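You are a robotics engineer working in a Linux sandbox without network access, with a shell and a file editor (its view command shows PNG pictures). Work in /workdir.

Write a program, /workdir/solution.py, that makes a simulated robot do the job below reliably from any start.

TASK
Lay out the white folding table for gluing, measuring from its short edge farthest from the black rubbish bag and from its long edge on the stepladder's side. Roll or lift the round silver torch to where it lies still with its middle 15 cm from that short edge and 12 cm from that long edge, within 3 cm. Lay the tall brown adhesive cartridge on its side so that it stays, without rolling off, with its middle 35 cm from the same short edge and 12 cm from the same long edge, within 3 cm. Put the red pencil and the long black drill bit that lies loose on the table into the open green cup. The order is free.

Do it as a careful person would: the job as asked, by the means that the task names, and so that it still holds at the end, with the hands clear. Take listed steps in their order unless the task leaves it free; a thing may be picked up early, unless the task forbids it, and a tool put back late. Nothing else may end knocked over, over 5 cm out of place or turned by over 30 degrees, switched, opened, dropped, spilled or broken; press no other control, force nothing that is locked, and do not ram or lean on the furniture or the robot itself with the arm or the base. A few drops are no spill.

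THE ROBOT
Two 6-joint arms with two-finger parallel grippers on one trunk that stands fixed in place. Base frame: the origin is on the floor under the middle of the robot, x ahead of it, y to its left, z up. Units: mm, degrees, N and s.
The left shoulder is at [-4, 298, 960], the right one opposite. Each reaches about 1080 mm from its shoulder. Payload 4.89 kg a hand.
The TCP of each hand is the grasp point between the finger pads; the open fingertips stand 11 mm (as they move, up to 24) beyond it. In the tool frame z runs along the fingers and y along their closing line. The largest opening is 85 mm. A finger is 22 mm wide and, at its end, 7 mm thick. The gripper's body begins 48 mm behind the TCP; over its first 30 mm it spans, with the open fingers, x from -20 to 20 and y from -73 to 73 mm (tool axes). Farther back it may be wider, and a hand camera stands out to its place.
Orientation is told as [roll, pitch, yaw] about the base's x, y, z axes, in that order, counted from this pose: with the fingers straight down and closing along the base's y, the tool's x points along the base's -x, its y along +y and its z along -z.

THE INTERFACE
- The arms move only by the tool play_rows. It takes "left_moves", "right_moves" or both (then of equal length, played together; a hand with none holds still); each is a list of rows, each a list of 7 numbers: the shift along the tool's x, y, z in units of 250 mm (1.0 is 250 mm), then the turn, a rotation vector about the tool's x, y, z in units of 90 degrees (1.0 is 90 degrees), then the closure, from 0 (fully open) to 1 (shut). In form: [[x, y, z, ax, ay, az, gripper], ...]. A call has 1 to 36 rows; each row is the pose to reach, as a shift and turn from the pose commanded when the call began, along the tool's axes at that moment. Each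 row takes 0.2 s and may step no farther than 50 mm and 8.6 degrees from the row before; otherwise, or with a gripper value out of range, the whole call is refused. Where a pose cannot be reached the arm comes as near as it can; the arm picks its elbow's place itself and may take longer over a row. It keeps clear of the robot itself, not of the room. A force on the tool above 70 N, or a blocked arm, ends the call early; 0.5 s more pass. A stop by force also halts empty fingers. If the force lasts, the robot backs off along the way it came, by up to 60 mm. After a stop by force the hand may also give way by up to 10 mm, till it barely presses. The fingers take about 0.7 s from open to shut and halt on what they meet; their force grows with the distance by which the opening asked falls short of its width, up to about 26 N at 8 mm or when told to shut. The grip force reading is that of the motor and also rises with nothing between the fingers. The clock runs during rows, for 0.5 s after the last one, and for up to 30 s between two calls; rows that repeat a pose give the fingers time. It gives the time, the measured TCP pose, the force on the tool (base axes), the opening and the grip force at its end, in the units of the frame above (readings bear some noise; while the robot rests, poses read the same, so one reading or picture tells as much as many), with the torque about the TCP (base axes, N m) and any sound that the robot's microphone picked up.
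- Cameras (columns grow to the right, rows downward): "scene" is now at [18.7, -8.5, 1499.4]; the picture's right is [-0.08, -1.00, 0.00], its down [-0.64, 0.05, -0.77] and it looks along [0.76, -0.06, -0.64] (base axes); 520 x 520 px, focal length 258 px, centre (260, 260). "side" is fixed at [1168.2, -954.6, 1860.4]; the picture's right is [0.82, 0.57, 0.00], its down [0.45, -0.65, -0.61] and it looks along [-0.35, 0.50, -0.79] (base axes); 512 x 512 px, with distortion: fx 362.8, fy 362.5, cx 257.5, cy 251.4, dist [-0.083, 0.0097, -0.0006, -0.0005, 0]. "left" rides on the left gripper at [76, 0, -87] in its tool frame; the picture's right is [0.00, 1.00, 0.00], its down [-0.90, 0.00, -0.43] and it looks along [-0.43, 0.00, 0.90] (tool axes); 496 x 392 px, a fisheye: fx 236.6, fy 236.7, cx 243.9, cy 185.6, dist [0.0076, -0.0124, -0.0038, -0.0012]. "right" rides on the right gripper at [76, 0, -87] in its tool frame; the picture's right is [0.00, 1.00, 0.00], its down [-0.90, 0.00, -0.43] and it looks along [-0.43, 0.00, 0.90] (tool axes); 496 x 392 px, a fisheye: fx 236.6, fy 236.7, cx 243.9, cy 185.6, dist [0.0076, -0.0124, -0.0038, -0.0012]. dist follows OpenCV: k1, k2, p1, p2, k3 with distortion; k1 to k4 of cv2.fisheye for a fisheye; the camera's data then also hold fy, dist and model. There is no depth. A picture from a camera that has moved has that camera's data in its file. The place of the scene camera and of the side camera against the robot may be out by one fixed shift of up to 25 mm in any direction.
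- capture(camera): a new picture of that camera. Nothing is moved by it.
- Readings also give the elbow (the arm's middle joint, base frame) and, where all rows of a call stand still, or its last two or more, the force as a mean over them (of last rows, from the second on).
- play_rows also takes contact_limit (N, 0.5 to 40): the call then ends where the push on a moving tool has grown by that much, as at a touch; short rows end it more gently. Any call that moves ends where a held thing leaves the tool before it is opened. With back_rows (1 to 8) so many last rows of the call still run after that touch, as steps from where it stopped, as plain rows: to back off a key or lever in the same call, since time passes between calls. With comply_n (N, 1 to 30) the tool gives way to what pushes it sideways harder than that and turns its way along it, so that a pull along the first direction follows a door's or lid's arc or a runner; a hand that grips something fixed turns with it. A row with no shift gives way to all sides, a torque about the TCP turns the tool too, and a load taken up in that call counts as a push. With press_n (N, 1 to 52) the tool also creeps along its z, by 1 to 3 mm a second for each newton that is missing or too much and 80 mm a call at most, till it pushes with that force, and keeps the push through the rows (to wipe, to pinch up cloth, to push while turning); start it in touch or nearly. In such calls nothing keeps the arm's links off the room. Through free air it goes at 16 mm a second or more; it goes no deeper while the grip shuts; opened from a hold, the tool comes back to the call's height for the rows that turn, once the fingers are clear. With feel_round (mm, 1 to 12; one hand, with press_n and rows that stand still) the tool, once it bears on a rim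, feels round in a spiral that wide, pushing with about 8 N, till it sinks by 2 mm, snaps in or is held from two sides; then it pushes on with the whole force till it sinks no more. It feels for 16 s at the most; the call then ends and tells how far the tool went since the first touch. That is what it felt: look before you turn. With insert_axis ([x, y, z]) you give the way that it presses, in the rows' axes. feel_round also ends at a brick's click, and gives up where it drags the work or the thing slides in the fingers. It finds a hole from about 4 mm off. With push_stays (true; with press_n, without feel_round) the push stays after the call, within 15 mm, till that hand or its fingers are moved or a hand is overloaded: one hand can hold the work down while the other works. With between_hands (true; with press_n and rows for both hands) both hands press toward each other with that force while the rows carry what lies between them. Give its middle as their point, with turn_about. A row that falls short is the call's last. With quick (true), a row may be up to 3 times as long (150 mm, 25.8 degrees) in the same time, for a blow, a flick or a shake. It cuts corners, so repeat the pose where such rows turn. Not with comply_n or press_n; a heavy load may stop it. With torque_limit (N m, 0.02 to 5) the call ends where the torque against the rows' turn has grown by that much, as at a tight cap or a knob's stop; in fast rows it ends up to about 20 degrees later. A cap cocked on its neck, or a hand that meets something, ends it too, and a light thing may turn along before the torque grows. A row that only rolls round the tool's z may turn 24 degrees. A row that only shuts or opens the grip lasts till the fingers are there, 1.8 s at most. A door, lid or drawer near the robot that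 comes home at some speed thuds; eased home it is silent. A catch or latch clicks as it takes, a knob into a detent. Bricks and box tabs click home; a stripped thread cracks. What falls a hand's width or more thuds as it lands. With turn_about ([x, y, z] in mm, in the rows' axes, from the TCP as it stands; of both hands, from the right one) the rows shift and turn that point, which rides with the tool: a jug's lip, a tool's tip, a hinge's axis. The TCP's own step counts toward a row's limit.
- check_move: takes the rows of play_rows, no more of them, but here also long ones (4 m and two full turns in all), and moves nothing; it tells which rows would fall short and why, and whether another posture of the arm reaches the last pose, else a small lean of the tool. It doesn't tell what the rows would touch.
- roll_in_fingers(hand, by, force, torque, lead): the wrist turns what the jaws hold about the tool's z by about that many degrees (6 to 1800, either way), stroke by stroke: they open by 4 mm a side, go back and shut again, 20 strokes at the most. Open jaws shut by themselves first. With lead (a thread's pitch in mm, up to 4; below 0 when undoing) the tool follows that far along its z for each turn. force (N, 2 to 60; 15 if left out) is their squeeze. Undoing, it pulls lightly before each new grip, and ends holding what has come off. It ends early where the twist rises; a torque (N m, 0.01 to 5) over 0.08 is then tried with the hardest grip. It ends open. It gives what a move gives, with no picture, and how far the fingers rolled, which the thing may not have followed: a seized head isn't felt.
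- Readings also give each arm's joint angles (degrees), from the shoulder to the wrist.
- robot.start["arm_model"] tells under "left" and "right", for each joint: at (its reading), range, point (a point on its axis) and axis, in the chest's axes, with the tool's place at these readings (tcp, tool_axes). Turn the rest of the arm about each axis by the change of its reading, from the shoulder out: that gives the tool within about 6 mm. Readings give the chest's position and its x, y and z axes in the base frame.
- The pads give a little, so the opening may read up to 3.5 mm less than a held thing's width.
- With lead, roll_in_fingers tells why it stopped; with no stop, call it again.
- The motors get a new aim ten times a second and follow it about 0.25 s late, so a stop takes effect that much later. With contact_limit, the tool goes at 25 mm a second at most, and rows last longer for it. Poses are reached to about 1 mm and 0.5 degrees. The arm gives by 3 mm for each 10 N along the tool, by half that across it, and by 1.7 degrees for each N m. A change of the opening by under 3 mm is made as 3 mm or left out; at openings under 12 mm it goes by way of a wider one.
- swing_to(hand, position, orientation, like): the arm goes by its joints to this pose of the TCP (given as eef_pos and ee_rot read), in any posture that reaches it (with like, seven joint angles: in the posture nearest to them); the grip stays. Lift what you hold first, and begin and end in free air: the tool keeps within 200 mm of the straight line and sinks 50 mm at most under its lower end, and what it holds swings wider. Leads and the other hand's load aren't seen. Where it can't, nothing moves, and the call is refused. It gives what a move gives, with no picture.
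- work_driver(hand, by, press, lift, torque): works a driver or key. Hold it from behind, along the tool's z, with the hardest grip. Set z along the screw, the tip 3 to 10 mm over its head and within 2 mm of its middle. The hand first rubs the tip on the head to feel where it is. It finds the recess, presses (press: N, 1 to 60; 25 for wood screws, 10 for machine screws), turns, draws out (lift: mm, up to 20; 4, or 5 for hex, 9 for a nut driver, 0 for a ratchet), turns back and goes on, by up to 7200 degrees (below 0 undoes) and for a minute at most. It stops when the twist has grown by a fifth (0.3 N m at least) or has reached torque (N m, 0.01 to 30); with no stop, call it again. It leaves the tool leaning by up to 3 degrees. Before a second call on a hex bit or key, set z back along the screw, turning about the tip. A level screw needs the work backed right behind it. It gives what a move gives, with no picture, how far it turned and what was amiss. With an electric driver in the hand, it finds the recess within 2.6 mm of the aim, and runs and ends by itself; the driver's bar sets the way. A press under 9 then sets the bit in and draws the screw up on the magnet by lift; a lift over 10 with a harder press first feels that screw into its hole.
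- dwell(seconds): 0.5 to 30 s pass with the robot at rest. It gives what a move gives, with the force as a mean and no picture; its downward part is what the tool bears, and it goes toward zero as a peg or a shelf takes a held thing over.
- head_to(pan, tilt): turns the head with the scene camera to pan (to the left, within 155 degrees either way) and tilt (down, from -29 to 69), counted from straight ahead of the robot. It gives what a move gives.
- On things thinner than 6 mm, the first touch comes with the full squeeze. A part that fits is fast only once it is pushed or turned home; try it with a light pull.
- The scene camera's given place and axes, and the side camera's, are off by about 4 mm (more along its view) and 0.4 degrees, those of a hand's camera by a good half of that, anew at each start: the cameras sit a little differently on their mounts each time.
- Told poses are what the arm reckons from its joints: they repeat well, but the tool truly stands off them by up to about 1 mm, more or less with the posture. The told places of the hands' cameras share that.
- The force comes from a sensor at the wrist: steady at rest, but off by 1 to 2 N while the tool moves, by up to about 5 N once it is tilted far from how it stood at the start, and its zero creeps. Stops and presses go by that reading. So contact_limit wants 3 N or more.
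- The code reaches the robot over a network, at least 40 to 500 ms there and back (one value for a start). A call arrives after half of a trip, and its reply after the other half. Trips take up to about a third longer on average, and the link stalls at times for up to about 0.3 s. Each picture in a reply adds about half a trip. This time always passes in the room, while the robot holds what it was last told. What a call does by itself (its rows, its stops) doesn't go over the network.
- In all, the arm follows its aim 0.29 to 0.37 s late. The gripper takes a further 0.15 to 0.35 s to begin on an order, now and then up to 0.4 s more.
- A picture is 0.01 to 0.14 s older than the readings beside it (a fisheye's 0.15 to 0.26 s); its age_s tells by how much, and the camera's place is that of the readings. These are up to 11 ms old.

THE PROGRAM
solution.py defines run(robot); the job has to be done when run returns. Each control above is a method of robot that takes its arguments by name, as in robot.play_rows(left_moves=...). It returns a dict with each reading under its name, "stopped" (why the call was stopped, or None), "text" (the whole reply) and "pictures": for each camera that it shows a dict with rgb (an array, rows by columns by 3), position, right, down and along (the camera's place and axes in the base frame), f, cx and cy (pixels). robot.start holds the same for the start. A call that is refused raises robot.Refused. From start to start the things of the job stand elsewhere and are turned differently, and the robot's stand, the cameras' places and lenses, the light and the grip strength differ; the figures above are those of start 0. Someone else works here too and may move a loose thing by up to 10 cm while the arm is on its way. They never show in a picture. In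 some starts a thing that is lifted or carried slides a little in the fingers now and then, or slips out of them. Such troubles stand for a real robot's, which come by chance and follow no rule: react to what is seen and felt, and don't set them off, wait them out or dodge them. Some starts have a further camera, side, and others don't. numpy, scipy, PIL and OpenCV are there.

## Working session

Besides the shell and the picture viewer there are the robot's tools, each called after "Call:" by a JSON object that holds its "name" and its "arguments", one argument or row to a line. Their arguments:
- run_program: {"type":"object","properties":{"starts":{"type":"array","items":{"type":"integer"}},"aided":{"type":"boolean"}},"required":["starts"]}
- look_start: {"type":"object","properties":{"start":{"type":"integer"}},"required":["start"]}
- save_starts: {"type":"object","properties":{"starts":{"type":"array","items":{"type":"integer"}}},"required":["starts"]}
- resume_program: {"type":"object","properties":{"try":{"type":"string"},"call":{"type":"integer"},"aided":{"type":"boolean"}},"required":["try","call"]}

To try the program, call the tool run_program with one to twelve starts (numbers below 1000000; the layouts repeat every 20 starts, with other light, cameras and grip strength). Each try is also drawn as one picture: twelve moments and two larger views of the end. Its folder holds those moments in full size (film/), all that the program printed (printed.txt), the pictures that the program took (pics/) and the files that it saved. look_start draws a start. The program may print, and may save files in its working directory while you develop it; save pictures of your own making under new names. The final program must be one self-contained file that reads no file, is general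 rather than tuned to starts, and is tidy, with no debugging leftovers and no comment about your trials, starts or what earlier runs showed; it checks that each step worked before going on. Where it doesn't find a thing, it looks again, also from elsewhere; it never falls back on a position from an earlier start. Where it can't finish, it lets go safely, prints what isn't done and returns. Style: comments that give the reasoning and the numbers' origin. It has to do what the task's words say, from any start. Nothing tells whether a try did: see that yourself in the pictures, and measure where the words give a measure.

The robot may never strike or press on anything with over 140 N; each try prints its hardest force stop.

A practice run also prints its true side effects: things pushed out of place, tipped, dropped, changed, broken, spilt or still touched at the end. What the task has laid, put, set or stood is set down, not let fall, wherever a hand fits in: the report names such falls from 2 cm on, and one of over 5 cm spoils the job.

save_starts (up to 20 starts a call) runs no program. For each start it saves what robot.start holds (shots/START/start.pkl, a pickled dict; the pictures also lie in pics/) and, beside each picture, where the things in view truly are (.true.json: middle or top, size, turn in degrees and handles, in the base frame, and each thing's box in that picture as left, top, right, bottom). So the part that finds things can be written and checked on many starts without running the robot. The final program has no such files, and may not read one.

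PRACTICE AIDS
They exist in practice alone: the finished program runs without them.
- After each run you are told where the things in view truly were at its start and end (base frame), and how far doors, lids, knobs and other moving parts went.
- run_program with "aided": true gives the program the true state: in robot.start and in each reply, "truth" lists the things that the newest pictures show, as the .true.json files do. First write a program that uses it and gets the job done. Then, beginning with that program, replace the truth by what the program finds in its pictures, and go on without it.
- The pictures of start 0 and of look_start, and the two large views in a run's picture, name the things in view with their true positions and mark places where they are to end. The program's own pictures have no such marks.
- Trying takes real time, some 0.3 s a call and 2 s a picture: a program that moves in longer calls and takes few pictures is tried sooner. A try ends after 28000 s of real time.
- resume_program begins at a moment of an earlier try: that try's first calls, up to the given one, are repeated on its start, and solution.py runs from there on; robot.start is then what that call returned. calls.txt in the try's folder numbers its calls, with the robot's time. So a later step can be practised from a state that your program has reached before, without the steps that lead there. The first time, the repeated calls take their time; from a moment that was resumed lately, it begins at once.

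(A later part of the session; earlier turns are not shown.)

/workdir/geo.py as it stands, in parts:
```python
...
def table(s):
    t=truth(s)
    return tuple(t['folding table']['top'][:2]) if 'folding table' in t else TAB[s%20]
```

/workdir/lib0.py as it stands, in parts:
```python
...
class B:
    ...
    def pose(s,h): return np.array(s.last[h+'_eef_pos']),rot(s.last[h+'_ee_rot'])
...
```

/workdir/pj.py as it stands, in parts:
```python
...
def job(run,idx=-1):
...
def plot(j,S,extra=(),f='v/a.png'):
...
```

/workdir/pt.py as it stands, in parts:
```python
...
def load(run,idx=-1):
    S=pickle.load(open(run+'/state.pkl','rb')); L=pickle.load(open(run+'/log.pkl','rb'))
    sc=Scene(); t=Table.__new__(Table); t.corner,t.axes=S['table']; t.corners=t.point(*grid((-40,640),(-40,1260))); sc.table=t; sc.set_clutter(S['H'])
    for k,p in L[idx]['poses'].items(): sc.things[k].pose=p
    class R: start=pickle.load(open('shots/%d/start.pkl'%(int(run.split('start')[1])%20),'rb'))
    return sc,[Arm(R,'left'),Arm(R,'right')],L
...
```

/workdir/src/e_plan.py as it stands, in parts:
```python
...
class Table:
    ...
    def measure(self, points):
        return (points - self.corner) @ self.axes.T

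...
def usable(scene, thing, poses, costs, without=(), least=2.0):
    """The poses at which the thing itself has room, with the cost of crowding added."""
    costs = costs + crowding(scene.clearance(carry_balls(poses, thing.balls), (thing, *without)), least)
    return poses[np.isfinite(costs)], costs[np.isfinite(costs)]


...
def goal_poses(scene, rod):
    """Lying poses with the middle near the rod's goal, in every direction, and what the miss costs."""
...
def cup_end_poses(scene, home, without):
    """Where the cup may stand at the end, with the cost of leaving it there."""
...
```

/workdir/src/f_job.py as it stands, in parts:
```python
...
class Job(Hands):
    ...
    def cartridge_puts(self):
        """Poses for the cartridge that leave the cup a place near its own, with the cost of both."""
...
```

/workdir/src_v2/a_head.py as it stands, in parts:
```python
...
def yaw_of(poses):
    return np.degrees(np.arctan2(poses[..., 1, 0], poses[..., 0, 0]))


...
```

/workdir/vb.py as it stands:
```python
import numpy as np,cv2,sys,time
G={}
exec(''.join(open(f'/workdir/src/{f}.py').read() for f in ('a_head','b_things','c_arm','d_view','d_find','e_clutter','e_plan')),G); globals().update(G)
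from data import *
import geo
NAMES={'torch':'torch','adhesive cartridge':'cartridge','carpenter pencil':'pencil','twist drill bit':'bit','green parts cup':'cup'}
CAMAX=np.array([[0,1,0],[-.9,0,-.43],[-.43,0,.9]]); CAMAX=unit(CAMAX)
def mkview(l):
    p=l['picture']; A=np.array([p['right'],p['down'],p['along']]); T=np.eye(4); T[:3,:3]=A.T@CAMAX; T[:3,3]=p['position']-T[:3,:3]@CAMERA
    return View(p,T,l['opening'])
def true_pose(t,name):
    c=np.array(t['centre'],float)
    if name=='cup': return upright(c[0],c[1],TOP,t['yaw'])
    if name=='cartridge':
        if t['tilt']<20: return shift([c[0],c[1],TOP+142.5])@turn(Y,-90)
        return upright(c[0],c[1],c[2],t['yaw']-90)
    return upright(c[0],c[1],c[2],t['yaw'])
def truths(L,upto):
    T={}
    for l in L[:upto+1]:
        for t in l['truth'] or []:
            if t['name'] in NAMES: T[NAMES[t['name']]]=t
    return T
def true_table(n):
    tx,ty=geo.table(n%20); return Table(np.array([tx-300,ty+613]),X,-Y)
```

```bash
cd /workdir && cat src/e_plan.py; cat pj.py; cat src/z_dev.py src/z_inject.py
```

```text
# ---------------------------------------------------------------------------------- planning

class Table:
    """The table top, measured from one corner: `across` from the long edge, `along` from the short."""

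    def __init__(self, middle, end):
        """The corner is at the left (1) or right (-1) end of the edge that faces the robot and the stepladder."""
        self.corner = apply(middle, np.array([[-TABLE_WIDTH / 2, end * TABLE_LENGTH / 2, 0]]))[0]
        self.axes = np.array([middle[:3, 0], -end * middle[:3, 1], Z])
        self.corners = self.point(*grid((-40, TABLE_WIDTH + 40), (-40, TABLE_LENGTH + 40)))   # with a rim to spare

    def point(self, across, along, height=0.0):
        return self.corner + np.stack(np.broadcast_arrays(across, along, height), -1) @ self.axes

    def measure(self, points):
        return (points - self.corner) @ self.axes.T

    def inset(self, points):
        """How far points lie inside the table's outline."""
        local = self.measure(points)[..., :2]
        return np.minimum(local, (TABLE_WIDTH, TABLE_LENGTH) - local).min(-1)


class Scene:
    """What stands on the table, for judging how near a hand or a held thing comes to it."""
    CELL, BORDER, LEVELS = 4.0, 60.0, 85   # the clutter map: cell, rim round the table, 340 mm high

    def __init__(self):
        self.table = None
        self.things = make_things()
        self.mishaps = []   # tool poses at which something went wrong
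        self.across, self.along = np.meshgrid(*(np.arange(-self.BORDER, size + self.BORDER + 1, self.CELL)
                                                for size in (TABLE_WIDTH, TABLE_LENGTH)), indexing="ij")
        # Till it has been surveyed, the whole table counts as piled as high as the standing cartridge.
        self.set_clutter(np.full(self.across.shape, 288))

    def set_clutter(self, heights):
        """Turns a height map of all that is not part of the job into a field of distances."""
        levels = np.arange(self.LEVELS, dtype=np.float32)
        # In cells: the way across to the nearest thing that reaches each level, then the shortest of these ways down.
        across = np.stack([cv2.distanceTransform(np.uint8(heights <= (level + 0.5) * self.CELL), cv2.DIST_L2, 0)
                           for level in levels]).clip(0, 1000) ** 2
        squared = np.stack([(across + (level - levels[:, None, None]) ** 2).min(0) for level in levels], -1)
        self.field = (np.sqrt(squared) - 0.5) * self.CELL

    def clutter_distance(self, points):
        cells = (self.table.measure(points) + (self.BORDER, self.BORDER, -self.CELL / 2)) / self.CELL
        inside = np.clip(cells, 0, np.array(self.field.shape) - 1)
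        near = ndimage.map_coordinates(self.field, np.moveaxis(inside, -1, 0), order=1)
        return np.hypot(near, np.linalg.norm((cells - inside) * self.CELL, axis=-1))

    def clearance(self, balls, without=()):
        """The least gap from each set of balls (..., n, 4) to the clutter and the other things."""
        centres = balls[..., :3]
        distance = self.clutter_distance(centres)
        for thing in self.things.values():
            if thing.pose is not None and thing not in without:
                distance = np.minimum(distance, thing.distance(centres))
        return (distance - balls[..., 3]).min(-1)


def crowding(clearance, least=2.0):
    """Cost of a gap: none from 25 mm on, 100 at a touch, and barred under `least`."""
    return np.where(clearance < least, np.inf, 100 * np.maximum(1 - clearance / 25, 0) ** 2)


def underside(balls):
    return (balls[..., 2] - balls[..., 3]).min(-1) - TOP


def rate(scene, arm, tools, back, opening, without):
    """Cost of working at each tool pose and of the straight way in to it from `back` (a shift)."""
    stages = [shift(back * share) @ tools for share in (0, 0.25, 0.6, 1)]
    solved = [arm.solve(stage) for stage in stages]
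    good = np.all([(slack > 0) & (np.abs(angles - solved[0][0]).max(-1) < 60) for angles, slack in solved], 0)
    cost, clear = np.full(len(tools), np.inf), np.inf
    if good.any():
        for stage, (angles, _) in zip(stages, solved):
            balls = arm.balls(stage[good], angles[good], opening)
            clear = np.minimum(clear, scene.clearance(balls, without))
            # Only the fingers (the smallest balls) may come right down to the table.
            clear = np.minimum(clear, 2 * underside(balls[:, balls[0, :, 3] > 5]))
        cost[good] = crowding(clear)
    for mishap in scene.mishaps:   # anything within about 20 mm and 20 degrees of it is a last resort
        cost += 100 * np.exp(-np.sum(((tools - mishap) * (2, 2, 2, 0.05)) ** 2, (-1, -2)))
    return cost, solved[0][0]


def find_route(scene, arm, start, goal, opening, cargo=None, without=(), lift=0.0):
    """A clear way between two tool poses, as rows, or None. `cargo`: held balls in the tool frame.

    The tool rises, passes one free point and comes down again. It turns as it would if the joints
    went evenly from end to end, so that the wrist turns the way its stops allow. Of many such ways
    the cheapest wins: short and roomy and, with cargo, low and over bare table in case it slips.
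    """
    step, count = (35.0, 500) if cargo is None else (22.0, 900)
    ends = np.stack([start, goal])
    end_angles, end_slack = arm.solve(ends)

    def attitude(shares):
        return arm.link_poses(end_angles[0] + shares[:, None] * (end_angles[1] - end_angles[0]))[-1] @ arm.tool

    def body(poses, angles):
        balls = arm.balls(poses, angles, opening)
        return balls if cargo is None else np.concatenate([balls, carry_balls(poses, cargo)], -2)

    marks = Rotation.from_matrix(attitude(np.linspace(0, 1, 41))[:, :3, :3])
    turn_rows = 40 * np.degrees((marks[:-1].inv() * marks[1:]).magnitude().max()) / (7.5 if cargo is None else 5.5)
    end_balls = body(ends, end_angles)
    least = min(6.0, scene.clearance(end_balls, without).min() - 1.5)
    lowest = min(8.0, underside(end_balls).min() - 0.5)

    random = np.random.default_rng(0)
    size = np.linspace(0, 1, count)[:, None] ** 0.7   # from the straight line to wide detours
    first = start[:3, 3] + Z * (lift + 260 * size * random.random((count, 1)) ** 1.5)
    last = goal[:3, 3] + Z * 260 * size * random.random((count, 1)) ** 1.5
    where = random.uniform(0.15, 0.85, (count, 1))
    middle = first + where * (last - first) + size * random.uniform((-260, -200, -20), (120, 200, 200), (count, 3))
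    turned = np.clip(where + size * random.uniform(-1, 1, (count, 1)), 0, 1)[:, 0]
    corners = np.stack(np.broadcast_arrays(start[:3, 3], first, middle, last, goal[:3, 3]), 1)
    lengths = np.linalg.norm(np.diff(corners, axis=1), axis=-1)
    best, best_cost = None, np.inf
    for i in np.argsort(lengths.sum(1)):
        if lengths[i].sum() >= best_cost:
            break
        shares = np.array([0, 0, turned[i], 1, 1])
        rows = np.ceil(np.maximum(lengths[i] / step, np.diff(shares) * turn_rows)).astype(int)
        # Every corner is repeated, or the arm, which lags by 0.3 s, would cut it.
        at = np.concatenate([np.r_[np.linspace(k, k + 1, n + 1)[1:], k + 1] for k, n in enumerate(rows) if n] or [[4]])
        poses = attitude(np.interp(at, range(5), shares))
        poses[:, :3, 3] = np.stack([np.interp(at, range(5), c) for c in corners[i].T], -1)
        angles, slack = arm.solve(poses)
        if slack.min() < min(end_slack.min() - 1, 0) or np.abs(np.diff(np.r_[end_angles[:1], angles], axis=0)).max() > 25:
            continue
        balls = body(poses, angles)
        if underside(balls).min() < lowest:
            continue
        cost = lengths[i].sum()
        if cargo is not None:
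            held = balls[:, -len(cargo):]
            below = held[..., :3].mean(1) * (1, 1, 0) + Z * TOP
            off_table = np.maximum(50 - scene.table.inset(below), 0)
            cost += step * np.sum(underside(held) / 100 + off_table / 10 + ramp(scene.clutter_distance(below), 25, 0))
        if cost < best_cost:
            cost += step * np.sum(crowding(scene.clearance(balls, without) * 0.7, least * 0.7)) / 8
        if cost < best_cost:
            best, best_cost = poses, cost
    return best


# One kind of handling: each of the grips may go with each of the picks and each of the puts. Grips are
# tool poses in the thing's frame; picks and puts are poses of the thing (more than one pick where it is
# round); each comes with a cost. `drop` is the length of the last, straight way down, and `spare` the
# room between each finger and the thing on the way in, for the camera's error.
Way = namedtuple("Way", "grips picks puts drop spare", defaults=(10,))

# One hand's grip on a thing: the tool's pose as it takes it, the shift back from there to where the
# straight way in begins, and the thing's pose when it is set down.
Plan = namedtuple("Plan", "cost arm grip tool back put drop opening")


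def cost_of(plan):
    return np.inf if plan is None else plan.cost


def release_opening(thing):
    return thing.thickness + 12


def cargo_of(thing, grip):
    return carry_balls(np.linalg.inv(grip), thing.balls)


def carry_route(scene, thing, plan, start, riders=()):
    """The rows that bring a gripped thing to above its place, or None."""
    cargo, without = cargo_of(thing, plan.grip), (thing, *riders)
    # What lies under the flank of another thing is first drawn out sideways, where there is most room.
    draws = np.r_[[0 * Z], 15 * turn(Z, np.arange(0, 360, 45))[:, :3, 0] + 2 * Z]
    lifts = shift(draws[:, None] + Z * np.arange(0, 40, 8)[:, None]) @ start
    room = scene.clearance(carry_balls(lifts, np.r_[cargo, hand_balls(thing.thickness)]), without)
    draw = np.argmax(room.min(1)) if room[0].min() < min(room[0, 0] - 1.5, 6) else 0
    route = find_route(scene, plan.arm, lifts[draw, 0], shift(Z * plan.drop) @ plan.put @ plan.grip,
                       thing.thickness, cargo, without, lift=min(plan.drop, 20))
    return np.r_[lifts[draw, (0, 0)], route] if draw and route is not None else route


def plan_handling(scene, arms, thing, ways, without=(), riders=()):
    """The cheapest grip, pick and put that has a clear route, or None.

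    Things in `without` are thought away; `riders` are in the way of the grip, but then travel along.
    """
    plans = []
    for way, arm in itertools.product(ways, arms):
        (grips, grip_costs), (picks, pick_costs), (puts, put_costs) = way.grips, way.picks, way.puts
        if not len(puts):
            continue
        tools, opening = (picks[None] @ grips[:, None]).reshape(-1, 4, 4), thing.thickness + 2 * way.spare
        # A standing rod is met along the fingers; all else from above.
        back = -100 * tools[:, :3, 2] if picks[0][2, 0] > 0.9 else np.tile(90 * Z, (len(tools), 1))
        costs, angles = rate(scene, arm, tools, back, opening, (thing, *without))
        costs = costs.reshape(len(grips), -1) + grip_costs[:, None] + pick_costs
        for g in np.argsort(costs.min(1))[:14]:
            if np.isfinite(costs[g].min()):
                i = g * len(picks) + np.argmin(costs[g])
                total, put_angles = rate(scene, arm, puts @ grips[g], Z * max(way.drop, 70), release_opening(thing),
                                         (thing, *without, *riders))
                total += costs[g].min() + put_costs + np.abs(put_angles - angles[i]).max(-1) / 15
                plans.append(Plan(total.min(), arm, grips[g], tools[i], back[i], puts[np.argmin(total)], way.drop, opening))
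    for plan in sorted(plans, key=cost_of)[:6]:
        if np.isfinite(plan.cost) and carry_route(scene, thing, plan, plan.tool, (*without, *riders)) is not None:
            return plan
    return None


def rod_grips(rod, places, tilts, cost):
    """Grips across a rod. A positive tilt leans the fingers toward its +x end."""
    place, tilt, flip = grid(places, tilts, (0, 180))
    tools = turn(Y, -tilt) @ turn(Z, flip) @ DOWN
    tip, angle = fingertip(rod.thickness), np.radians(tilt)
    if rod.rest < 10:
        # Flat on the table: the pads' lowest corner goes to 1 mm above it.
        corner = tools[:, :3, 2] * tip - np.sign(tilt)[:, None] * 11 * turn(Y, -tilt)[:, :3, 0]
        tools[:, :3, 3] = place[:, None] * X + (1 - rod.rest) * Z - corner
    else:
        # Round: its axis lies 13 mm up the pads, or less where the tips would come within 4 mm of the table.
        depth = np.minimum(13, (rod.rest - 4 - 11 * np.abs(np.sin(angle))) / np.cos(angle))
        tools[:, :3, 3] = place[:, None] * X - tools[:, :3, 2] * (tip - depth)[:, None]
    return tools, cost(place, tilt)


def rolled(pose, rolls, cost_per_degree):
    return pose @ turn(X, rolls), cost_per_degree * np.abs(np.array(rolls, float))


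def usable(scene, thing, poses, costs, without=(), least=2.0):
    """The poses at which the thing itself has room, with the cost of crowding added."""
    costs = costs + crowding(scene.clearance(carry_balls(poses, thing.balls), (thing, *without)), least)
    return poses[np.isfinite(costs)], costs[np.isfinite(costs)]


def cheapest(poses, costs, count):
    order = np.argsort(costs)[:min(count, np.isfinite(costs).sum())]
    return poses[order], costs[order]


def goal_poses(scene, rod):
    """Lying poses with the middle near the rod's goal, in every direction, and what the miss costs."""
    across, along, yaw = grid(*[np.arange(-16, 17, 4)] * 2, np.arange(0, 360, 5))
    miss = np.hypot(across, along)
    centres = scene.table.point(GOALS[rod.name][0] + across, GOALS[rod.name][1] + along, rod.rest)
    near = miss <= GOAL_AIM
    return (shift(centres) @ turn(Z, yaw))[near], 25 * (miss[near] / GOAL_AIM) ** 2


def torch_ways(scene):
    torch = scene.things["torch"]
    poses, costs = goal_poses(scene, torch)
    # Square to the long edge it leaves most room for the cartridge, and would not roll toward that edge.
    costs = costs + 30 * np.abs(poses[:, :3, 0] @ scene.table.axes[1])
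    # The switch begins at the middle and runs toward the head, so the fingers keep to the tail's side.
    grips = rod_grips(torch, (-18, -35), (-20, 0, 20), lambda place, tilt: -(place + 18) / 2 + np.abs(tilt) / 4)
    return [Way(grips, rolled(torch.pose, (0,), 0), cheapest(*usable(scene, torch, poses, costs), 80), 20)]


def cup_poses(scene, centre, reach, turns, step):
    """Places for the cup round a pose: how far off and how turned each is, and the cost of its footing.

    Its foot is 90 mm wide, so it stands safely even with 12 mm of it over the table's edge.
    """
    dx, dy, yaw = grid(*[np.arange(-(reach // step), reach // step + 1) * step] * 2, turns)
    poses = upright(centre[0, 3] + dx, centre[1, 3] + dy, TOP, yaw_of(centre) + yaw)
    foot = scene.things["cup"].outline(0, 2)[0]
    over = min(6.0, scene.table.inset(apply(centre, foot)).min()) - scene.table.inset(apply(poses, foot)).min(-1)
    good = (np.hypot(dx, dy) <= reach) & (over < 12)
    return poses[good], np.hypot(dx, dy)[good], np.abs(yaw)[good], 2 * np.maximum(over[good], 0)


def cup_end_poses(scene, home, without):
    """Where the cup may stand at the end, with the cost of leaving it there."""
    poses, distance, angle, footing = cup_poses(scene, home, CUP_SHIFT, np.linspace(-CUP_TURN, CUP_TURN, 5), 4.0)
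    costs = 25 * (distance / CUP_SHIFT) ** 2 + 12 * (angle / CUP_TURN) ** 2 + footing
    clear = scene.clearance(carry_balls(poses, scene.things["cup"].balls), without)
    good = clear >= min(3.0, clear[np.argmin(costs)])
    return poses[good], costs[good] + crowding(2 * clear[good], -np.inf) / 4


def cartridge_ways(scene, puts):
    """Its weight centres about 30 mm from the middle toward the base: the nearer the grip, the less it twists."""
    cartridge = scene.things["cartridge"]
    poses, costs = cheapest(*puts, 60)
    rolls, roll_costs = rolled(poses[:, None], (-15, 0, 15), 0.4)
    puts = rolls.reshape(-1, 4, 4), (costs[:, None] + roll_costs).ravel()
    if cartridge.standing:
        grips = rod_grips(cartridge, (-35, -15, 5, 20), (-35, -25, -10),
                          lambda place, tilt: ((place + 30) / 10) ** 2)
        picks = rolled(cartridge.pose, np.arange(0, 360, 10), 0)
    else:
        grips = rod_grips(cartridge, (-70, -50, -30, -10, 10), (-25, 0, 25),
                          lambda place, tilt: ((place + 30) / 10) ** 2 + np.abs(tilt) / 5)
        picks = rolled(cartridge.pose, (-15, 0, 15), 0.4)
    return [Way(grips, picks, puts, 40)]


def cup_ways(scene, puts):
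    """The cup is wider than the hand, so one wall is pinched, at its middle and 20 mm deep."""
    cup = scene.things["cup"]
    wall, tilt, flip = grid((0, 90, 180, 270), (-25, 0, 25), (0, 180))
    slope = np.degrees(np.arctan2(cup.rim - cup.foot, cup.height))
    rim = shift((0, cup.rim - cup.thickness / 2, cup.height)) @ turn(X, -slope)
    grips = turn(Z, wall) @ rim @ turn(Y, tilt) @ turn(Z, flip) @ DOWN @ shift(Z * (20 - fingertip(0)))
    return [Way((grips, np.abs(tilt) / 4), (cup.pose[None], np.zeros(1)), cheapest(*puts, 40), 6)]


def stick_ways(scene, stick):
    """A stick is taken near one end with the fingers aslant, so that it can be stood in the cup.

    There it leans away from the hand, with its lower end 3 mm above the floor.
    """
    cup = scene.things["cup"]
    ways = []
    for down in (1, -1):   # which end goes down
        top, bottom = (stick.parts[0][0], stick.ends[1]) if down > 0 else (stick.parts[0][1], stick.ends[0])
        # The fingers need 85 mm of it below them to stay about level with the rim.
        places = top + down * np.arange(16, abs(top - bottom) - 85, 14)
        grips = rod_grips(stick, places, down * np.array((0, 15, 30, 42, 52)),
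                          lambda place, tilt: np.abs(np.abs(tilt) - 42) / 5 + np.abs(place - places[0]) / 8)
        heading, lean, aside, roll = grid(np.arange(0, 360, 15), (16, 26), (-18, 0, 18), (0,))
        foot = np.stack([abs(top - bottom) / 2 * np.sin(np.radians(lean)), aside, np.full(len(lean), cup.floor + 6)], -1)
        poses = (cup.pose @ turn(Z, heading) @ shift(foot) @ turn(Y, 90 - lean) @ turn(X, roll)
                 @ turn(Z, 90 - 90 * down) @ shift(-bottom * X))
        clear = np.min([scene.clearance(carry_balls(shift(Z * up) @ poses, stick.balls), (stick,))
                        for up in range(0, 120, 12)], 0)
        costs = crowding(clear, 4.0) + (26 - lean) / 2
        good = np.isfinite(costs)
        ways.append(Way(grips, rolled(stick.pose, (0,), 0), (poses[good], costs[good]), cup.height + 12))
    return ways


def aside_ways(scene, rod):
    """Any grip, even with little room for the fingers, that brings a rod from a tight spot to a roomy one."""
    across, along, yaw = grid(np.arange(40, 300, 20), np.arange(40, TABLE_LENGTH, 20), np.arange(0, 360, 15))
    poses = shift(scene.table.point(across, along, rod.rest)) @ turn(Z, yaw)
    balls = carry_balls(poses, rod.balls)
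    room = np.minimum(scene.clearance(balls, (rod,)), 2 * scene.table.inset(balls[..., :3]).min(-1))
    away = np.linalg.norm((poses[:, :3, 3] - rod.pose[:3, 3])[:, :2], axis=1)
    puts = cheapest(poses, np.where(away < 30, np.inf, away / 10 + crowding(room / 2, 8.0)), 120)
    if rod.standing:
        way = cartridge_ways(scene, puts)[0]
    else:
        places = np.linspace(rod.parts[0][0] + 12, rod.parts[0][1] - 12, 7)
        grips = rod_grips(rod, places, (-40, -20, 0, 20, 40), lambda place, tilt: np.abs(place) / 4 + np.abs(tilt) / 5)
        way = Way(grips, rolled(rod.pose, (0,), 0), puts, 20)
    return [way._replace(spare=5)]


# offline Job from a run's state
import pickle,sys,time,numpy as np,cv2
G={}
exec(''.join(open(f'/workdir/src/{f}.py').read() for f in ('a_head','b_things','c_arm','d_view','d_find','e_clutter','e_plan','f_job')),G); globals().update(G)
def job(run,idx=-1):
    S=pickle.load(open(run+'/state.pkl','rb')); L=pickle.load(open(run+'/log.pkl','rb'))
    class R: start=pickle.load(open('shots/%d/start.pkl'%(int(run.split('start')[1])%20),'rb'))
    j=Job(R); sc=j.scene; t=Table.__new__(Table); t.corner,t.axes=S['table']; t.corners=t.point(*grid((-40,640),(-40,1260))); sc.table=t; sc.set_clutter(S['H'])
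    for k,p in L[idx]['poses'].items(): sc.things[k].pose=p
    j.cup_home=S['poses']['cup']
    for s in (j.pencil,j.bit):
        if s.pose is None or s.pose[2,3]>TOP+20: j.in_cup.add(s)
    return j,L,S
def plot(j,S,extra=(),f='v/a.png'):
    H=S['H']; im=cv2.applyColorMap(np.uint8(np.clip(H*4,0,255)),cv2.COLORMAP_BONE); im=cv2.resize(im,None,fx=4,fy=4,interpolation=0)
    def dr(b,c):
        for q,r in zip(j.scene.table.measure(b[:,:3]),b[:,3]): cv2.circle(im,(int(q[1]+62),int(q[0]+62)),int(r),c,1)
    cv2.rectangle(im,(62,62),(1282,662),(0,255,255))
    for t in j.scene.things.values():
        if t.pose is not None: dr(carry_balls(t.pose,t.balls),(0,200,0))
    for b in extra: dr(b,(0,0,255))
    cv2.imwrite(f,im[::-1][250:,:900])


# ---- development only
import pickle, time, sys
LOG=[]; TRUTH={}; NAMES={'torch':'torch','adhesive cartridge':'cartridge','carpenter pencil':'pencil','twist drill bit':'bit','green parts cup':'cup'}
STATE={}
class Spy:
    def __init__(s,r): s.r=r; s.start=r.start; s.Refused=r.Refused; s.n=0; s.seen={}; s.note(r.start); s.last=dict(r.start)
    def note(s,r):
        for t in r.get('truth',[]):
            n=NAMES.get(t['name'],t['name']); c=t.get('centre')
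            if c is None or n in('folding table','cedar shim','hinge pack','cam fitting') or sum(u['name']==t['name'] for u in r['truth'])>1: continue
            TRUTH[n]=t
            if n in s.seen and np.linalg.norm(np.subtract(c,s.seen[n]))>4: print('      moved',n,s.seen[n],'->',c,t.get('yaw'),t.get('tilt'))
            if n not in s.seen or np.linalg.norm(np.subtract(c,s.seen[n]))>4: s.seen[n]=c
    def __getattr__(s,name):
        def f(**kw):
            r=getattr(s.r,name)(**kw); s.n+=1
            if name=='play_rows':
                h='left' if 'left_moves' in kw else 'right'; s.last.update(r)
                print(f"   #{s.n} {r['clock']} {h} {len(kw[h+'_moves'])}r",r[h+'_eef_pos'],r[h+'_ee_rot'],'F',r[h+'_wrist_force'],'o',r[h+'_opening'],kw.get('contact_limit',''),('STOP '+str(r['stopped'])[:60]) if r['stopped'] else '','THUD' if 'thud' in r['text'] else '')
            if name=='capture':
                fr=sys._getframe(2); tag=fr.f_code.co_name
                tag={'glance':lambda:'glance '+fr.f_locals['thing'].name}.get(tag,lambda:tag)()
                print(f"   #{s.n} capture {kw['camera']} pic {len(LOG)} {tag}")
                LOG.append(dict(camera=kw['camera'],picture=r['pictures'][kw['camera']],truth=r.get('truth'),opening=s.last.get(kw['camera']+'_opening'),tag=tag,call=s.n,poses={k:t.pose for k,t in STATE['job'].scene.things.items()}))
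            s.note(r); return r
        return f
def _err(thing,p):
    if p is None: return 'None'
    o='at %s yaw %.0f'%(p[:3,3].round(),yaw_of(p)); t=TRUTH.get(thing.name)
    if t:
        c=p[:3,3]+(p[:3,0]*0 if thing.name=='cup' else 0)
        o+=' ERR %.0f %.0f %.0f'%(*(c-t['centre'])[:2],0 if p[2,0]>.99 else wrap(yaw_of(p)-t['yaw'],90))
    return o
_ph,_lo,_re,_ic,_ch=plan_handling,locate,recheck,locate_in_cup,clutter_heights
def plan_handling(scene,arms,thing,ways,without=(),riders=()):
    t=time.process_time(); p=_ph(scene,arms,thing,ways,without,riders)
    if p is None: print('  plan',thing.name,None)
    else: print('  plan',thing.name,p.arm.side,'cost %.0f'%p.cost,'grip',p.grip[:3,3].round(),p.grip[:3,2].round(2),'toolz',p.tool[:3,2].round(2),'put',scene.table.measure(p.put[:3,3]).round(),p.put[:3,0].round(2),'toolz',(p.put@p.grip)[:3,2].round(2),'%.1fs'%(time.process_time()-t))
    return p
def locate(thing,views,corners,leniency=1.0,cd=None):
    p=r=_lo(thing,views,corners,leniency,cd)
    if p is None: r=_lo(thing,views,corners,.01,cd)
    q=0 if r is None else np.sort(agreement(LOOKS[thing.name][0],r[None],views)[0][:,0])[-3:].mean()
    print('  locate',thing.name,len(views),'q %.2f'%q,'REJECT' if p is None else '',_err(thing,r)); return p
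def recheck(thing,views):
    p=_re(thing,views); a,s=agreement(LOOKS[thing.name][0],(thing.pose if p is None else p)[None],views)
    if s.max()>1/3 or len(views)==1: print('  glance' if len(views)==1 else '  recheck',thing.name,'r %.2f s %.2f'%((a/np.maximum(s,1/3)).max(),s.max()),'d %.0f %.0f'%gap(p,thing.pose) if p is not None else '',_err(thing,p))
    return p
def locate_in_cup(stick,cup,views):
    p=_ic(stick,cup,views); m=pencil_marks if stick.name=='pencil' else sunk_bit_marks
    print('  incup',stick.name,_err(stick,p),'' if p is None else agreement(m,p[None],views)[0][:3,0].round(2)); return p
def clutter_heights(scene,rows):
    H=_ch(scene,rows); STATE['H']=H; STATE['table']=(scene.table.corner,scene.table.axes); STATE['poses']={k:t.pose for k,t in scene.things.items()}
    print('  table',scene.table.corner.round(),'goals',[scene.table.point(*g)[:2].round().tolist() for g in GOALS.values()]); return H
_ha,_in,_run=Hands.handle,Job.__init__,run
def _handle(s,thing,plan,into_cup=False):
    if plan is not None: print('HANDLE',thing.name,plan.arm.side,'cost %.0f'%plan.cost)
    return _ha(s,thing,plan,into_cup)
_ca=Hands.carry
def _carry(s,thing,plan,*a,**k):
    try: return _ca(s,thing,plan,*a,**k)
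    finally:
        t=TRUTH.get(thing.name)
        if t:
            p=plan.arm.pose@np.linalg.inv(plan.grip); d=(np.array(t['centre'])-p[:3,3]-(55*p[:3,2] if thing.name=='cup' else 0))@p[:3,:3]
            if np.linalg.norm(d)>7: print('  inhand',thing.name,d.round(),'o',plan.arm.opening,'tilt',t['tilt'],'vs %.0f'%np.degrees(np.arccos(p[2,0] if thing.name=='cartridge' else p[2,2])))
Hands.carry=_carry
def _init(s,r): _in(s,r); STATE['job']=s
Hands.handle,Job.__init__=_handle,_init
def run(robot):
    so=sys.stdout; sys.stdout=open('log.txt','w',buffering=1)
    try: _run(Spy(robot))
    finally:
        sys.stdout.close(); sys.stdout=so; STATE.pop('job',0); pickle.dump(STATE,open('state.pkl','wb')); pickle.dump(LOG,open('log.pkl','wb'))
        print('\n'.join(l[:110] for l in open('log.txt').read().split('\n') if l and l[0]!=' ' and not l.startswith('HANDLE')))

# ---- development only: drop each thing once during its carry
INJECT=['torch','bit','pencil','cartridge','cup']
_ca2=Hands.carry
def _carry2(s,thing,plan,move,*a,**k):
    if thing.name in INJECT and move==plan.arm.play and len(a[0])>8:
        INJECT.remove(thing.name); rng=np.random.default_rng(int(abs(plan.tool[0,3])*1000)); n=len(a[0])
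        cut=rng.integers(3,9) if rng.random()<.6 else rng.integers(3,n)
        def mv(rows):
            arm=plan.arm; arm.play(rows[:cut]); print('DROP',thing.name,'row',cut,'of',n,'height %.0f'%underside(carry_balls(arm.pose,cargo_of(thing,plan.grip))))
            arm.grip(thing.thickness+14); arm.grip(0); return True
        return _ca2(s,thing,plan,mv,*a,**k)
    return _ca2(s,thing,plan,move,*a,**k)
Hands.carry=_carry2
```

```bash
cd /workdir && grep -v '^   #' runs/020_start54/log.txt | cut -c1-190 | tail -70
```

```text
  glance pencil r 0.88 s 1.00 d 8 0 at [616. -81. 884.] yaw 7 ERR 11 1 -1
      moved pencil [605.0, -82.0, 883.0] -> [663.0, 18.0, 1104.0] 51.0 74
  inhand pencil [-8.  1. -1.] o 14.1 tilt 74 vs 74
  glance cup r 0.82 s 0.85 d 13 1 at [678.  28. 880.] yaw 5 ERR 8 7 1
      moved pencil [663.0, 18.0, 1104.0] -> [675.0, 26.0, 1104.0] 52.0 74
      moved pencil [675.0, 26.0, 1104.0] -> [675.0, 25.0, 989.0] 52.0 74
  inhand pencil [-7. -0. -0.] o 14.1 tilt 74 vs 74
      moved pencil [675.0, 25.0, 989.0] -> [674.0, 25.0, 982.0] 53.0 74
  inhand pencil [-8.  0. -1.] o 14.1 tilt 74 vs 74
  glance cup r 0.67 s 0.93 d 9 0 at [675.  25. 880.] yaw 4 ERR 5 4 0
      moved pencil [674.0, 25.0, 982.0] -> [668.0, 19.0, 931.0] 49.0 38
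  locate cup 3 q 0.77  at [674.  20. 880.] yaw 4 ERR 4 -1 0
  incup pencil at [668.  18. 951.] yaw -133 ERR 0 -1 -2 [0.6  0.65 0.6 ]
  plan cartridge None
  plan cartridge None
  plan cartridge None
  plan cartridge None
  plan cartridge left cost 56 grip [-31.  -0.   8.] [-0.42  0.   -0.91] toolz [ 0.16 -0.89 -0.42] put [180.  40.  24.] [1. 0. 0.] toolz [-0.42  0.   -0.91] 2.9s
HANDLE cartridge left cost 56
  glance cartridge r 1.00 s 1.00 d 9 0 at [ 876.  -50. 1022.] yaw 0 ERR 1 7 0
  glance cartridge r 0.90 s 0.58 d 0 0 at [ 875.  -59. 1022.] yaw 0 ERR -0 -2 0
  glance cartridge r 0.17 s 0.07 d 0 0 at [ 875.  -59. 1022.] yaw 0 ERR -0 -2 0
      moved cartridge [875.0, -57.0, 1022.0] -> [771.0, 307.0, 1110.0] 56.0 31
DROP cartridge row 23 of 44 height 93
      moved cartridge [771.0, 307.0, 1110.0] -> [780.0, 245.0, 903.0] -89.0 90
  inhand cartridge [-205.   48. -159.] o 0.0 tilt 90 vs 31
Trying again: the cartridge slipped out of the fingers.
  recheck torch r 0.61 s 1.00 d 8 1 at [667. 324. 899.] yaw 1 ERR -0 4 2
  locate cartridge 3 q 0.88  at [783. 248. 904.] yaw 1 ERR 3 3 -0
  plan cartridge None
  plan cartridge None
  plan cartridge None
  plan cartridge None
  plan cartridge left cost 56 grip [-130.   -0.    9.] [ 0.  0. -1.] toolz [ 0.  0. -1.] put [200.  40.  24.] [1. 0. 0.] toolz [ 0.  0. -1.] 2.4s
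HANDLE cartridge left cost 56
  glance cartridge r 0.77 s 0.71 d 0 0 at [783. 248. 904.] yaw 1 ERR 3 3 -0
  glance cartridge r 0.97 s 0.33 d 0 0 at [783. 248. 904.] yaw 1 ERR 3 3 -0
  glance cartridge r 0.27 s 0.21 d 0 0 at [783. 248. 904.] yaw 1 ERR 3 3 -0
      moved cartridge [780.0, 245.0, 903.0] -> [742.0, 428.0, 920.0] -89.0 91
      moved cartridge [742.0, 428.0, 920.0] -> [741.0, 428.0, 910.0] -90.0 90
      moved cartridge [741.0, 428.0, 910.0] -> [742.0, 426.0, 903.0] -90.0 90
  recheck torch r 0.79 s 1.00 d 1 0 at [661. 318. 899.] yaw 0 ERR -6 -2 1
  locate cartridge 3 q 0.82  at [741. 423. 904.] yaw -0 ERR -1 -3 1
  plan cartridge None
  plan cartridge None
  plan cartridge None
  plan cartridge None
  plan cartridge left cost 4 grip [-0. -0.  9.] [ 0.  0. -1.] toolz [ 0. -0. -1.] put [160.  40.  24.] [1. 0. 0.] toolz [ 0.  0. -1.] 0.5s
HANDLE cartridge left cost 4
  glance cartridge r 0.92 s 0.99 d 5 0 at [741. 428. 904.] yaw -0 ERR -1 2 1
  glance cartridge r 0.85 s 0.86 d 5 0 at [743. 428. 904.] yaw -0 ERR 1 2 1
  glance cartridge r 0.24 s 0.42 d 0 0 at [741. 423. 904.] yaw -0 ERR -1 -3 1
      moved cartridge [742.0, 426.0, 903.0] -> [704.0, 428.0, 923.0] -89.0 91
      moved cartridge [704.0, 428.0, 923.0] -> [704.0, 429.0, 911.0] -89.0 91
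      moved cartridge [704.0, 429.0, 911.0] -> [705.0, 428.0, 903.0] -90.0 90
  recheck torch r 0.77 s 1.00 d 2 1 at [664. 317. 899.] yaw -1 ERR -3 -3 0
  locate cartridge 3 q 0.80  at [703. 425. 904.] yaw -0 ERR -1 -3 -0
  plan cartridge None
  plan cartridge None
  plan cartridge None
  plan cartridge None
  locate cup 3 q 0.80  at [667.  18. 880.] yaw 5 ERR -3 -3 1
  incup pencil at [662.  16. 951.] yaw -133 ERR -6 -3 -2 [0.53 0.6  0.6 ]
  locate torch 3 q 0.79  at [665. 318. 899.] yaw 0 ERR -2 -2 1
  locate cartridge 3 q 0.86  at [706. 425. 904.] yaw 0 ERR 2 -3 0
  plan cartridge None
  plan cartridge None
  plan cartridge None
  plan cartridge None
Not in place: cartridge.
```

```bash
cd /workdir && cat > /tmp/d54.py <<'E'
import sys; sys.path.insert(0,'/workdir')
from pj import *
j,L,S=job('runs/020_start54')
for k,t in j.scene.things.items(): print(k,None if t.pose is None else (j.scene.table.measure(t.pose[:3,3]).round(),yaw_of(t.pose).round()))
print('home',j.scene.table.measure(j.cup_home[:3,3]).round(), [t.name for t in j.in_cup])
loose=(j.cup,j.cartridge,*j.in_cup)
p,c=usable(j.scene,j.cartridge,*goal_poses(j.scene,j.cartridge),loose,0.0); print(len(p))
e,ec=cup_end_poses(j.scene,j.cup_home,loose); print(len(e))
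print(len(j.cartridge_puts()[0]))
plot(j,S)
E
python /tmp/d54.py
```

```text
torch (array([121., 151.,  19.]), np.float64(0.0))
cartridge (array([158.,  44.,  24.]), np.float64(-0.0))
pencil (array([124., 453.,  71.]), np.float64(-133.0))
bit None
cup (array([129., 451.,   0.]), np.float64(5.0))
home [128. 450.   0.] ['pencil', 'bit']
0
567
0
```

View /workdir/v/a.png

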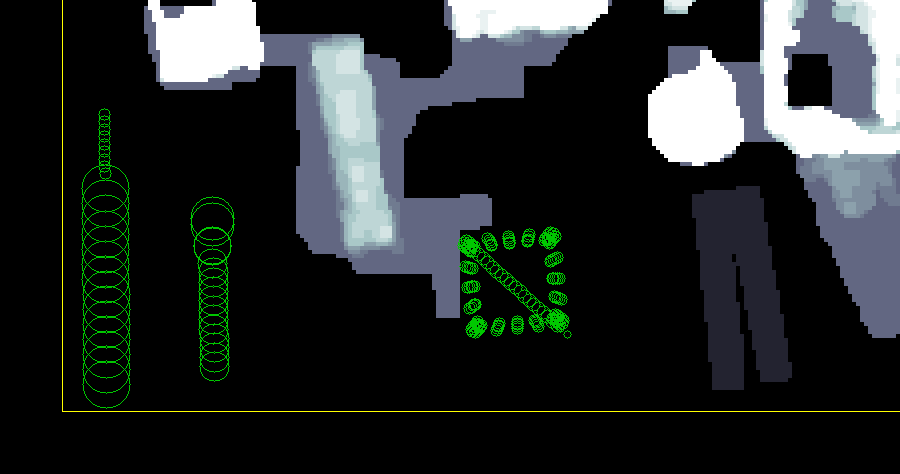

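```bash
cd /workdir && grep -v '^   #' runs/020_start54/log.txt | cut -c1-190 | head -75; ls runs/020_start54 runs/020_start54/film
```

```text
  locate torch 44 q 0.89  at [754. 337. 899.] yaw 3 ERR -5 5 3
  locate cartridge 44 q 0.96  at [ 875.  -59. 1022.] yaw 0 ERR -0 -2 0
  locate pencil 44 q 0.94  at [600. -77. 884.] yaw 5 ERR -2 -2 0
  locate bit 44 q 0.82  at [ 643. -575.  884.] yaw 176 ERR -2 -2 0
  locate cup 44 q 0.80  at [666.  20. 880.] yaw 5 ERR -3 -2 1
  table [546. 472. 880.] goals [[663.0, 320.0], [660.0, 120.0]]
  plan torch left cost 2 grip [-18.  -0.  11.] [ 0.  0. -1.] toolz [ 0.  0. -1.] put [120. 150.  19.] [1. 0. 0.] toolz [ 0.  0. -1.] 0.5s
HANDLE torch left cost 2
  glance torch r 0.89 s 1.00 d 5 1 at [757. 333. 899.] yaw 2 ERR -2 1 2
  glance torch r 0.82 s 0.99 d 7 2 at [758. 331. 899.] yaw 1 ERR -1 -1 1
  glance torch r 0.76 s 0.77 d 4 4 at [757. 338. 899.] yaw 7 ERR -2 6 7
      moved torch [759.0, 332.0, 902.0] -> [740.0, 329.0, 922.0] 1.0 0
DROP torch row 4 of 9 height 17
      moved torch [740.0, 329.0, 922.0] -> [738.0, 329.0, 902.0] 0.0 0
  inhand torch [ -0.  -0. -34.] o 0.0 tilt 0 vs 0
Trying again: the torch slipped out of the fingers.
  locate torch 3 q 0.80  at [735. 327. 899.] yaw 2 ERR -4 -2 2
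  plan torch left cost 1 grip [-18.  -0.  11.] [ 0.  0. -1.] toolz [ 0.  0. -1.] put [120. 150.  19.] [1. 0. 0.] toolz [ 0.  0. -1.] 0.1s
HANDLE torch left cost 1
  glance torch r 0.90 s 1.00 d 3 1 at [736. 330. 899.] yaw 1 ERR -3 1 1
  glance torch r 0.85 s 0.99 d 3 0 at [736. 329. 899.] yaw 2 ERR -3 0 2
  glance torch r 0.74 s 0.77 d 4 0 at [738. 330. 899.] yaw 2 ERR -1 1 2
      moved torch [738.0, 329.0, 902.0] -> [665.0, 319.0, 922.0] -1.0 0
      moved torch [665.0, 319.0, 922.0] -> [665.0, 320.0, 910.0] -1.0 1
      moved torch [665.0, 320.0, 910.0] -> [666.0, 320.0, 902.0] -1.0 0
  locate torch 3 q 0.77  at [662. 317. 899.] yaw 0 ERR -4 -3 1
  plan bit right cost 43 grip [57.  0. 21.] [-0.79  0.   -0.62] toolz [ 0.79 -0.05 -0.62] put [128. 450.  64.] [ 0.34 -0.28  0.9 ] toolz [ 0.16 -0.13 -0.98] 3.3s
HANDLE bit right cost 43
  glance bit r 0.79 s 1.00 d 6 1 at [ 648. -571.  884.] yaw 177 ERR 3 2 1
  glance bit r 0.70 s 1.00 d 7 1 at [ 649. -571.  884.] yaw 176 ERR 4 2 -0
  glance bit r 0.68 s 0.99 d 9 1 at [ 651. -572.  884.] yaw 177 ERR 6 1 1
      moved bit [645.0, -573.0, 884.0] -> [646.0, -571.0, 1013.0] -5.0 0
DROP bit row 6 of 52 height 128
      moved bit [646.0, -571.0, 1013.0] -> [632.0, -562.0, 884.0] -6.0 90
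  inhand bit [  18.   -6. -178.] o 0.0 tilt 90 vs 0
Trying again: the bit slipped out of the fingers.
  incup bit None 
  locate bit 3 q 0.66  at [ 636. -561.  884.] yaw 174 ERR 4 1 0
  plan bit right cost 54 grip [57.  0. 21.] [-0.79  0.   -0.62] toolz [ 0.78 -0.08 -0.62] put [128. 450.  64.] [ 0.34 -0.28  0.9 ] toolz [ 0.16 -0.13 -0.98] 2.7s
HANDLE bit right cost 54
  glance bit r 0.75 s 1.00 d 1 1 at [ 635. -560.  884.] yaw 174 ERR 3 2 -0
  glance bit r 0.69 s 1.00 d 2 1 at [ 635. -559.  884.] yaw 174 ERR 3 3 -0
  glance bit r 0.65 s 1.00 d 2 1 at [ 635. -560.  884.] yaw 175 ERR 3 2 1
      moved bit [632.0, -562.0, 884.0] -> [663.0, -178.0, 1130.0] 65.0 109
      moved hinge mounting plate [858.0, -323.0, 889.0] -> [859.0, -275.0, 889.0] -92.0 0
      moved bit [663.0, -178.0, 1130.0] -> [668.0, 18.0, 1066.0] 139.0 91
  glance cup r 0.93 s 1.00 d 3 1 at [665.  22. 880.] yaw 4 ERR -4 0 0
      moved bit [668.0, 18.0, 1066.0] -> [667.0, 22.0, 954.0] 138.0 91
  glance cup r 0.93 s 0.83 d 5 1 at [664.  24. 880.] yaw 4 ERR -5 2 0
      moved bit [667.0, 22.0, 954.0] -> [670.0, 21.0, 900.0] 139.0 93
  locate cup 3 q 0.80  at [667.  21. 880.] yaw 4 ERR -3 0 -0
  recheck pencil r 0.89 s 1.00 d 1 1 at [599. -76. 884.] yaw 5 ERR -3 -1 -0
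  incup bit at [667.  21. 892.] yaw 139 ERR -3 0 -0 [0.22 0.66 0.28]
  plan pencil left cost 11 grip [-65.  -0.  23.] [ 0.67  0.   -0.74] toolz [ 0.67  0.06 -0.74] put [127. 450.  95.] [ 0.18  0.21 -0.96] toolz [-0.35 -0.4  -0.85] 2.0s
HANDLE pencil left cost 11
  glance pencil r 0.90 s 1.00 d 9 0 at [608. -76. 884.] yaw 5 ERR 6 -1 -0
  glance pencil r 0.88 s 1.00 d 11 0 at [610. -76. 884.] yaw 5 ERR 8 -1 0
  glance pencil r 0.83 s 1.00 d 1 0 at [600. -76. 884.] yaw 5 ERR -2 -1 0
      moved pencil [602.0, -75.0, 883.0] -> [614.0, -81.0, 1002.0] 8.0 8
DROP pencil row 8 of 28 height 104
      moved pencil [614.0, -81.0, 1002.0] -> [605.0, -82.0, 883.0] 8.0 0
  inhand pencil [   5.    2. -168.] o 0.0 tilt 0 vs 8
Trying again: the pencil slipped out of the fingers.
  recheck cup r 0.80 s 1.00 d 8 2 at [674.  22. 880.] yaw 5 ERR 4 1 1
  incup pencil None 
  locate pencil 3 q 0.84  at [608. -83. 884.] yaw 8 ERR 3 -1 -0
  plan pencil left cost 11 grip [-65.  -0.  23.] [ 0.67  0.   -0.74] toolz [ 0.66  0.09 -0.74] put [127. 450.  95.] [ 0.18  0.21 -0.96] toolz [-0.35 -0.4  -0.85] 2.2s
HANDLE pencil left cost 11
  glance pencil r 0.90 s 1.00 d 3 0 at [611. -82. 884.] yaw 8 ERR 6 0 -0
  glance pencil r 0.88 s 1.00 d 5 0 at [613. -82. 884.] yaw 7 ERR 8 0 -1
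  glance pencil r 0.88 s 1.00 d 8 0 at [616. -81. 884.] yaw 7 ERR 11 1 -1
      moved pencil [605.0, -82.0, 883.0] -> [663.0, 18.0, 1104.0] 51.0 74
  inhand pencil [-8.  1. -1.] o 14.1 tilt 74 vs 74
  glance cup r 0.82 s 0.85 d 13 1 at [678.  28. 880.] yaw 5 ERR 8 7 1
      moved pencil [663.0, 18.0, 1104.0] -> [675.0, 26.0, 1104.0] 52.0 74
runs/020_start54:
calls.txt
film
film.png
log.pkl
log.txt
pics
printed.txt
solution.py
state.pkl

runs/020_start54/film:
00_0s.png
01_24s.png
02_49s.png
03_73s.png
04_97s.png
05_157s.png
06_186s.png
07_238s.png
08_301s.png
09_379s.png
10_477s.png
11_559s.png
```

```bash
cd /workdir && cat dm.py cf.py gt.py; cat > /tmp/m.py <<'E'
import pickle,cv2,numpy as np
L=pickle.load(open('runs/020_start54/log.pkl','rb'))
ims=[L[i]['picture']['rgb'][...,::-1] for i in (5,7,9,14,16,18)]
cv2.imwrite('v/a.png',np.vstack([np.hstack(ims[:3]),np.hstack(ims[3:])]))
print([ (t['name'],t['centre'],t.get('size'),t.get('yaw')) for t in L[7]['truth'] if t.get('centre')])
E
python /tmp/m.py
```

```text
# draw marks: dm.py run name idx...
from vb import *
import pickle
L=pickle.load(open(sys.argv[1]+'/log.pkl','rb')); name=sys.argv[2]; ims=[]
for i in map(int,sys.argv[3:]):
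    v=mkview(L[i]); m=LOOKS[name][0]; p=refine(m,L[i]['poses'][name],[v]); gs=m(p[None],v.eye)
    a=np.clip(np.nan_to_num(v.layers['colour'][...,::-1]*(v.seen[...,None]>0)),0,255).astype(np.uint8); b=cv2.cvtColor(v.layers[gs[0].cue],cv2.COLOR_GRAY2BGR)
    for g in gs:
        for q in v.project(g.points[0]): cv2.circle(b,tuple(np.round(q).astype(int).tolist()),1,(0,200,0) if g.weight>0 else (0,0,255),-1)
    ag,sh=agreement(m,p[None],[v]); cv2.putText(b,'%d r%.2f'%(i,ag[0,0]/sh[0,0]),(30,290),0,.6,(0,255,255),2)
    ims.append(np.vstack([a[:300,40:450],b[:300,40:450]]))
cv2.imwrite('v/a.png',np.hstack(ims))
import pickle,sys,numpy as np
for run in sys.argv[1:]:
    L=pickle.load(open(run+'/log.pkl','rb')); S=[]
    for l in L:
        f=[t for t in l['truth'] or [] if t['name']=='cam fitting']; c=[t for t in l['truth'] or [] if t['name']=='green parts cup']
        if len(f)>=3 and c: S.append((c[0],f))
    if not S: print(run,None); continue
    (c0,f0),(c1,f1)=max(S[:6],key=lambda s:len(s[1])),max(S[-3:][::-1],key=lambda s:len(s[1]))
    a=np.radians(c1['yaw']-c0['yaw']); R=np.array([[np.cos(a),-np.sin(a)],[np.sin(a),np.cos(a)]]); out=[]
    for t in f0:
        e=R@(np.array(t['centre'][:2])-c0['centre'][:2])+c1['centre'][:2]; u=min(f1,key=lambda u:np.linalg.norm(u['centre'][:2]-e))
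        out.append('%.0f/%.0f rel %.0f t%s'%(np.linalg.norm(np.subtract(u['centre'],t['centre'])),(u['yaw']-t['yaw']+180)%360-180,np.linalg.norm(u['centre'][:2]-e),u.get('tilt')))
    print(run[5:],'cup %.0f %.0f'%(np.linalg.norm(np.subtract(c1['centre'],c0['centre'])),np.degrees(a)),out)
# glance test: true ratio and ratio when the thing is believed 40-70 mm away
from vb import *
import pickle,glob
def stats(name,runs):
  for run in runs:
    L=pickle.load(open(run+'/log.pkl','rb')); out=[]; T={}
    for i,l in enumerate(L):
        for t in l['truth'] or []:
            if t['name'] in NAMES: T[NAMES[t['name']]]=t
        if l['tag']=='glance '+name:
            v=mkview(l); th=make_things()[name]; m=LOOKS[name][0]; tp=true_pose(T[name],name)
            if name!='cup' and tp[2,0]<.9: tp[2,3]=TOP+th.rest
            p=refine(m,tp,[v]); a,s=agreement(m,np.stack([tp,p]),[v]); r=a[0,1]/s[0].max()
            f=[]
            for d in ((60,0),(-60,0),(0,45),(0,-45)):
                w=tp.copy(); w[:3,3]+=(upright(0,0,0,yaw_of(tp))@np.r_[d,0,0])[:3]; q=refine(m,w,[v]); a2,s2=agreement(m,np.stack([w,q]),[v])
                if s2[0,0]>1/3 and gap(w,q)[0]<16: f.append(a2[0,1]/s2[0].max())
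            out.append('%.2f/%.2f s%.1f e%.0f'%(r,max(f+[0]),s[0,0],gap(p,tp)[0]))
    print(run[5:],' | '.join(out))
stats(sys.argv[1],sys.argv[2:])
[('torch', [759.0, 332.0, 902.0], [167.0, 44.0, 44.0], 0.0), ('adhesive cartridge', [875.0, -57.0, 1022.0], [48.0, 48.0, 285.0], 33.0), ('carpenter pencil', [602.0, -75.0, 883.0], [145.0, 14.0, 7.0], 5.0), ('green parts cup', [669.0, 22.0, 935.0], [105.0, 105.0, 110.0], -176.0), ('twist drill bit', [645.0, -573.0, 884.0], [120.0, 8.0, 8.0], -4.0), ('impact driver', [680.0, -500.0, 1018.0], [124.0, 62.0, 164.0], 10.0), ('impact driver direction switch', [691.0, -502.0, 1039.0], None, None), ('impact driver trigger', [713.0, -494.0, 1025.0], None, None), ('impact driver chuck', [759.0, -486.0, 1071.0], None, None), ('cam fitting', [685.0, 8.0, 890.0], [15.0, 15.0, 12.0], -179.0), ('hinge pack', [810.0, 175.0, 919.0], [210.0, 42.0, 26.0], 9.0), ('hinge pack', [790.0, 152.0, 893.0], [210.0, 42.0, 26.0], 1.0), ('hinge pack', [820.0, 200.0, 893.0], [210.0, 42.0, 26.0], 3.0), ('impact driver battery', [685.0, -499.0, 908.0], [114.0, 75.0, 56.0], 10.0), ('hinge leaflet', [820.0, 55.0, 880.0], None, None)]
```

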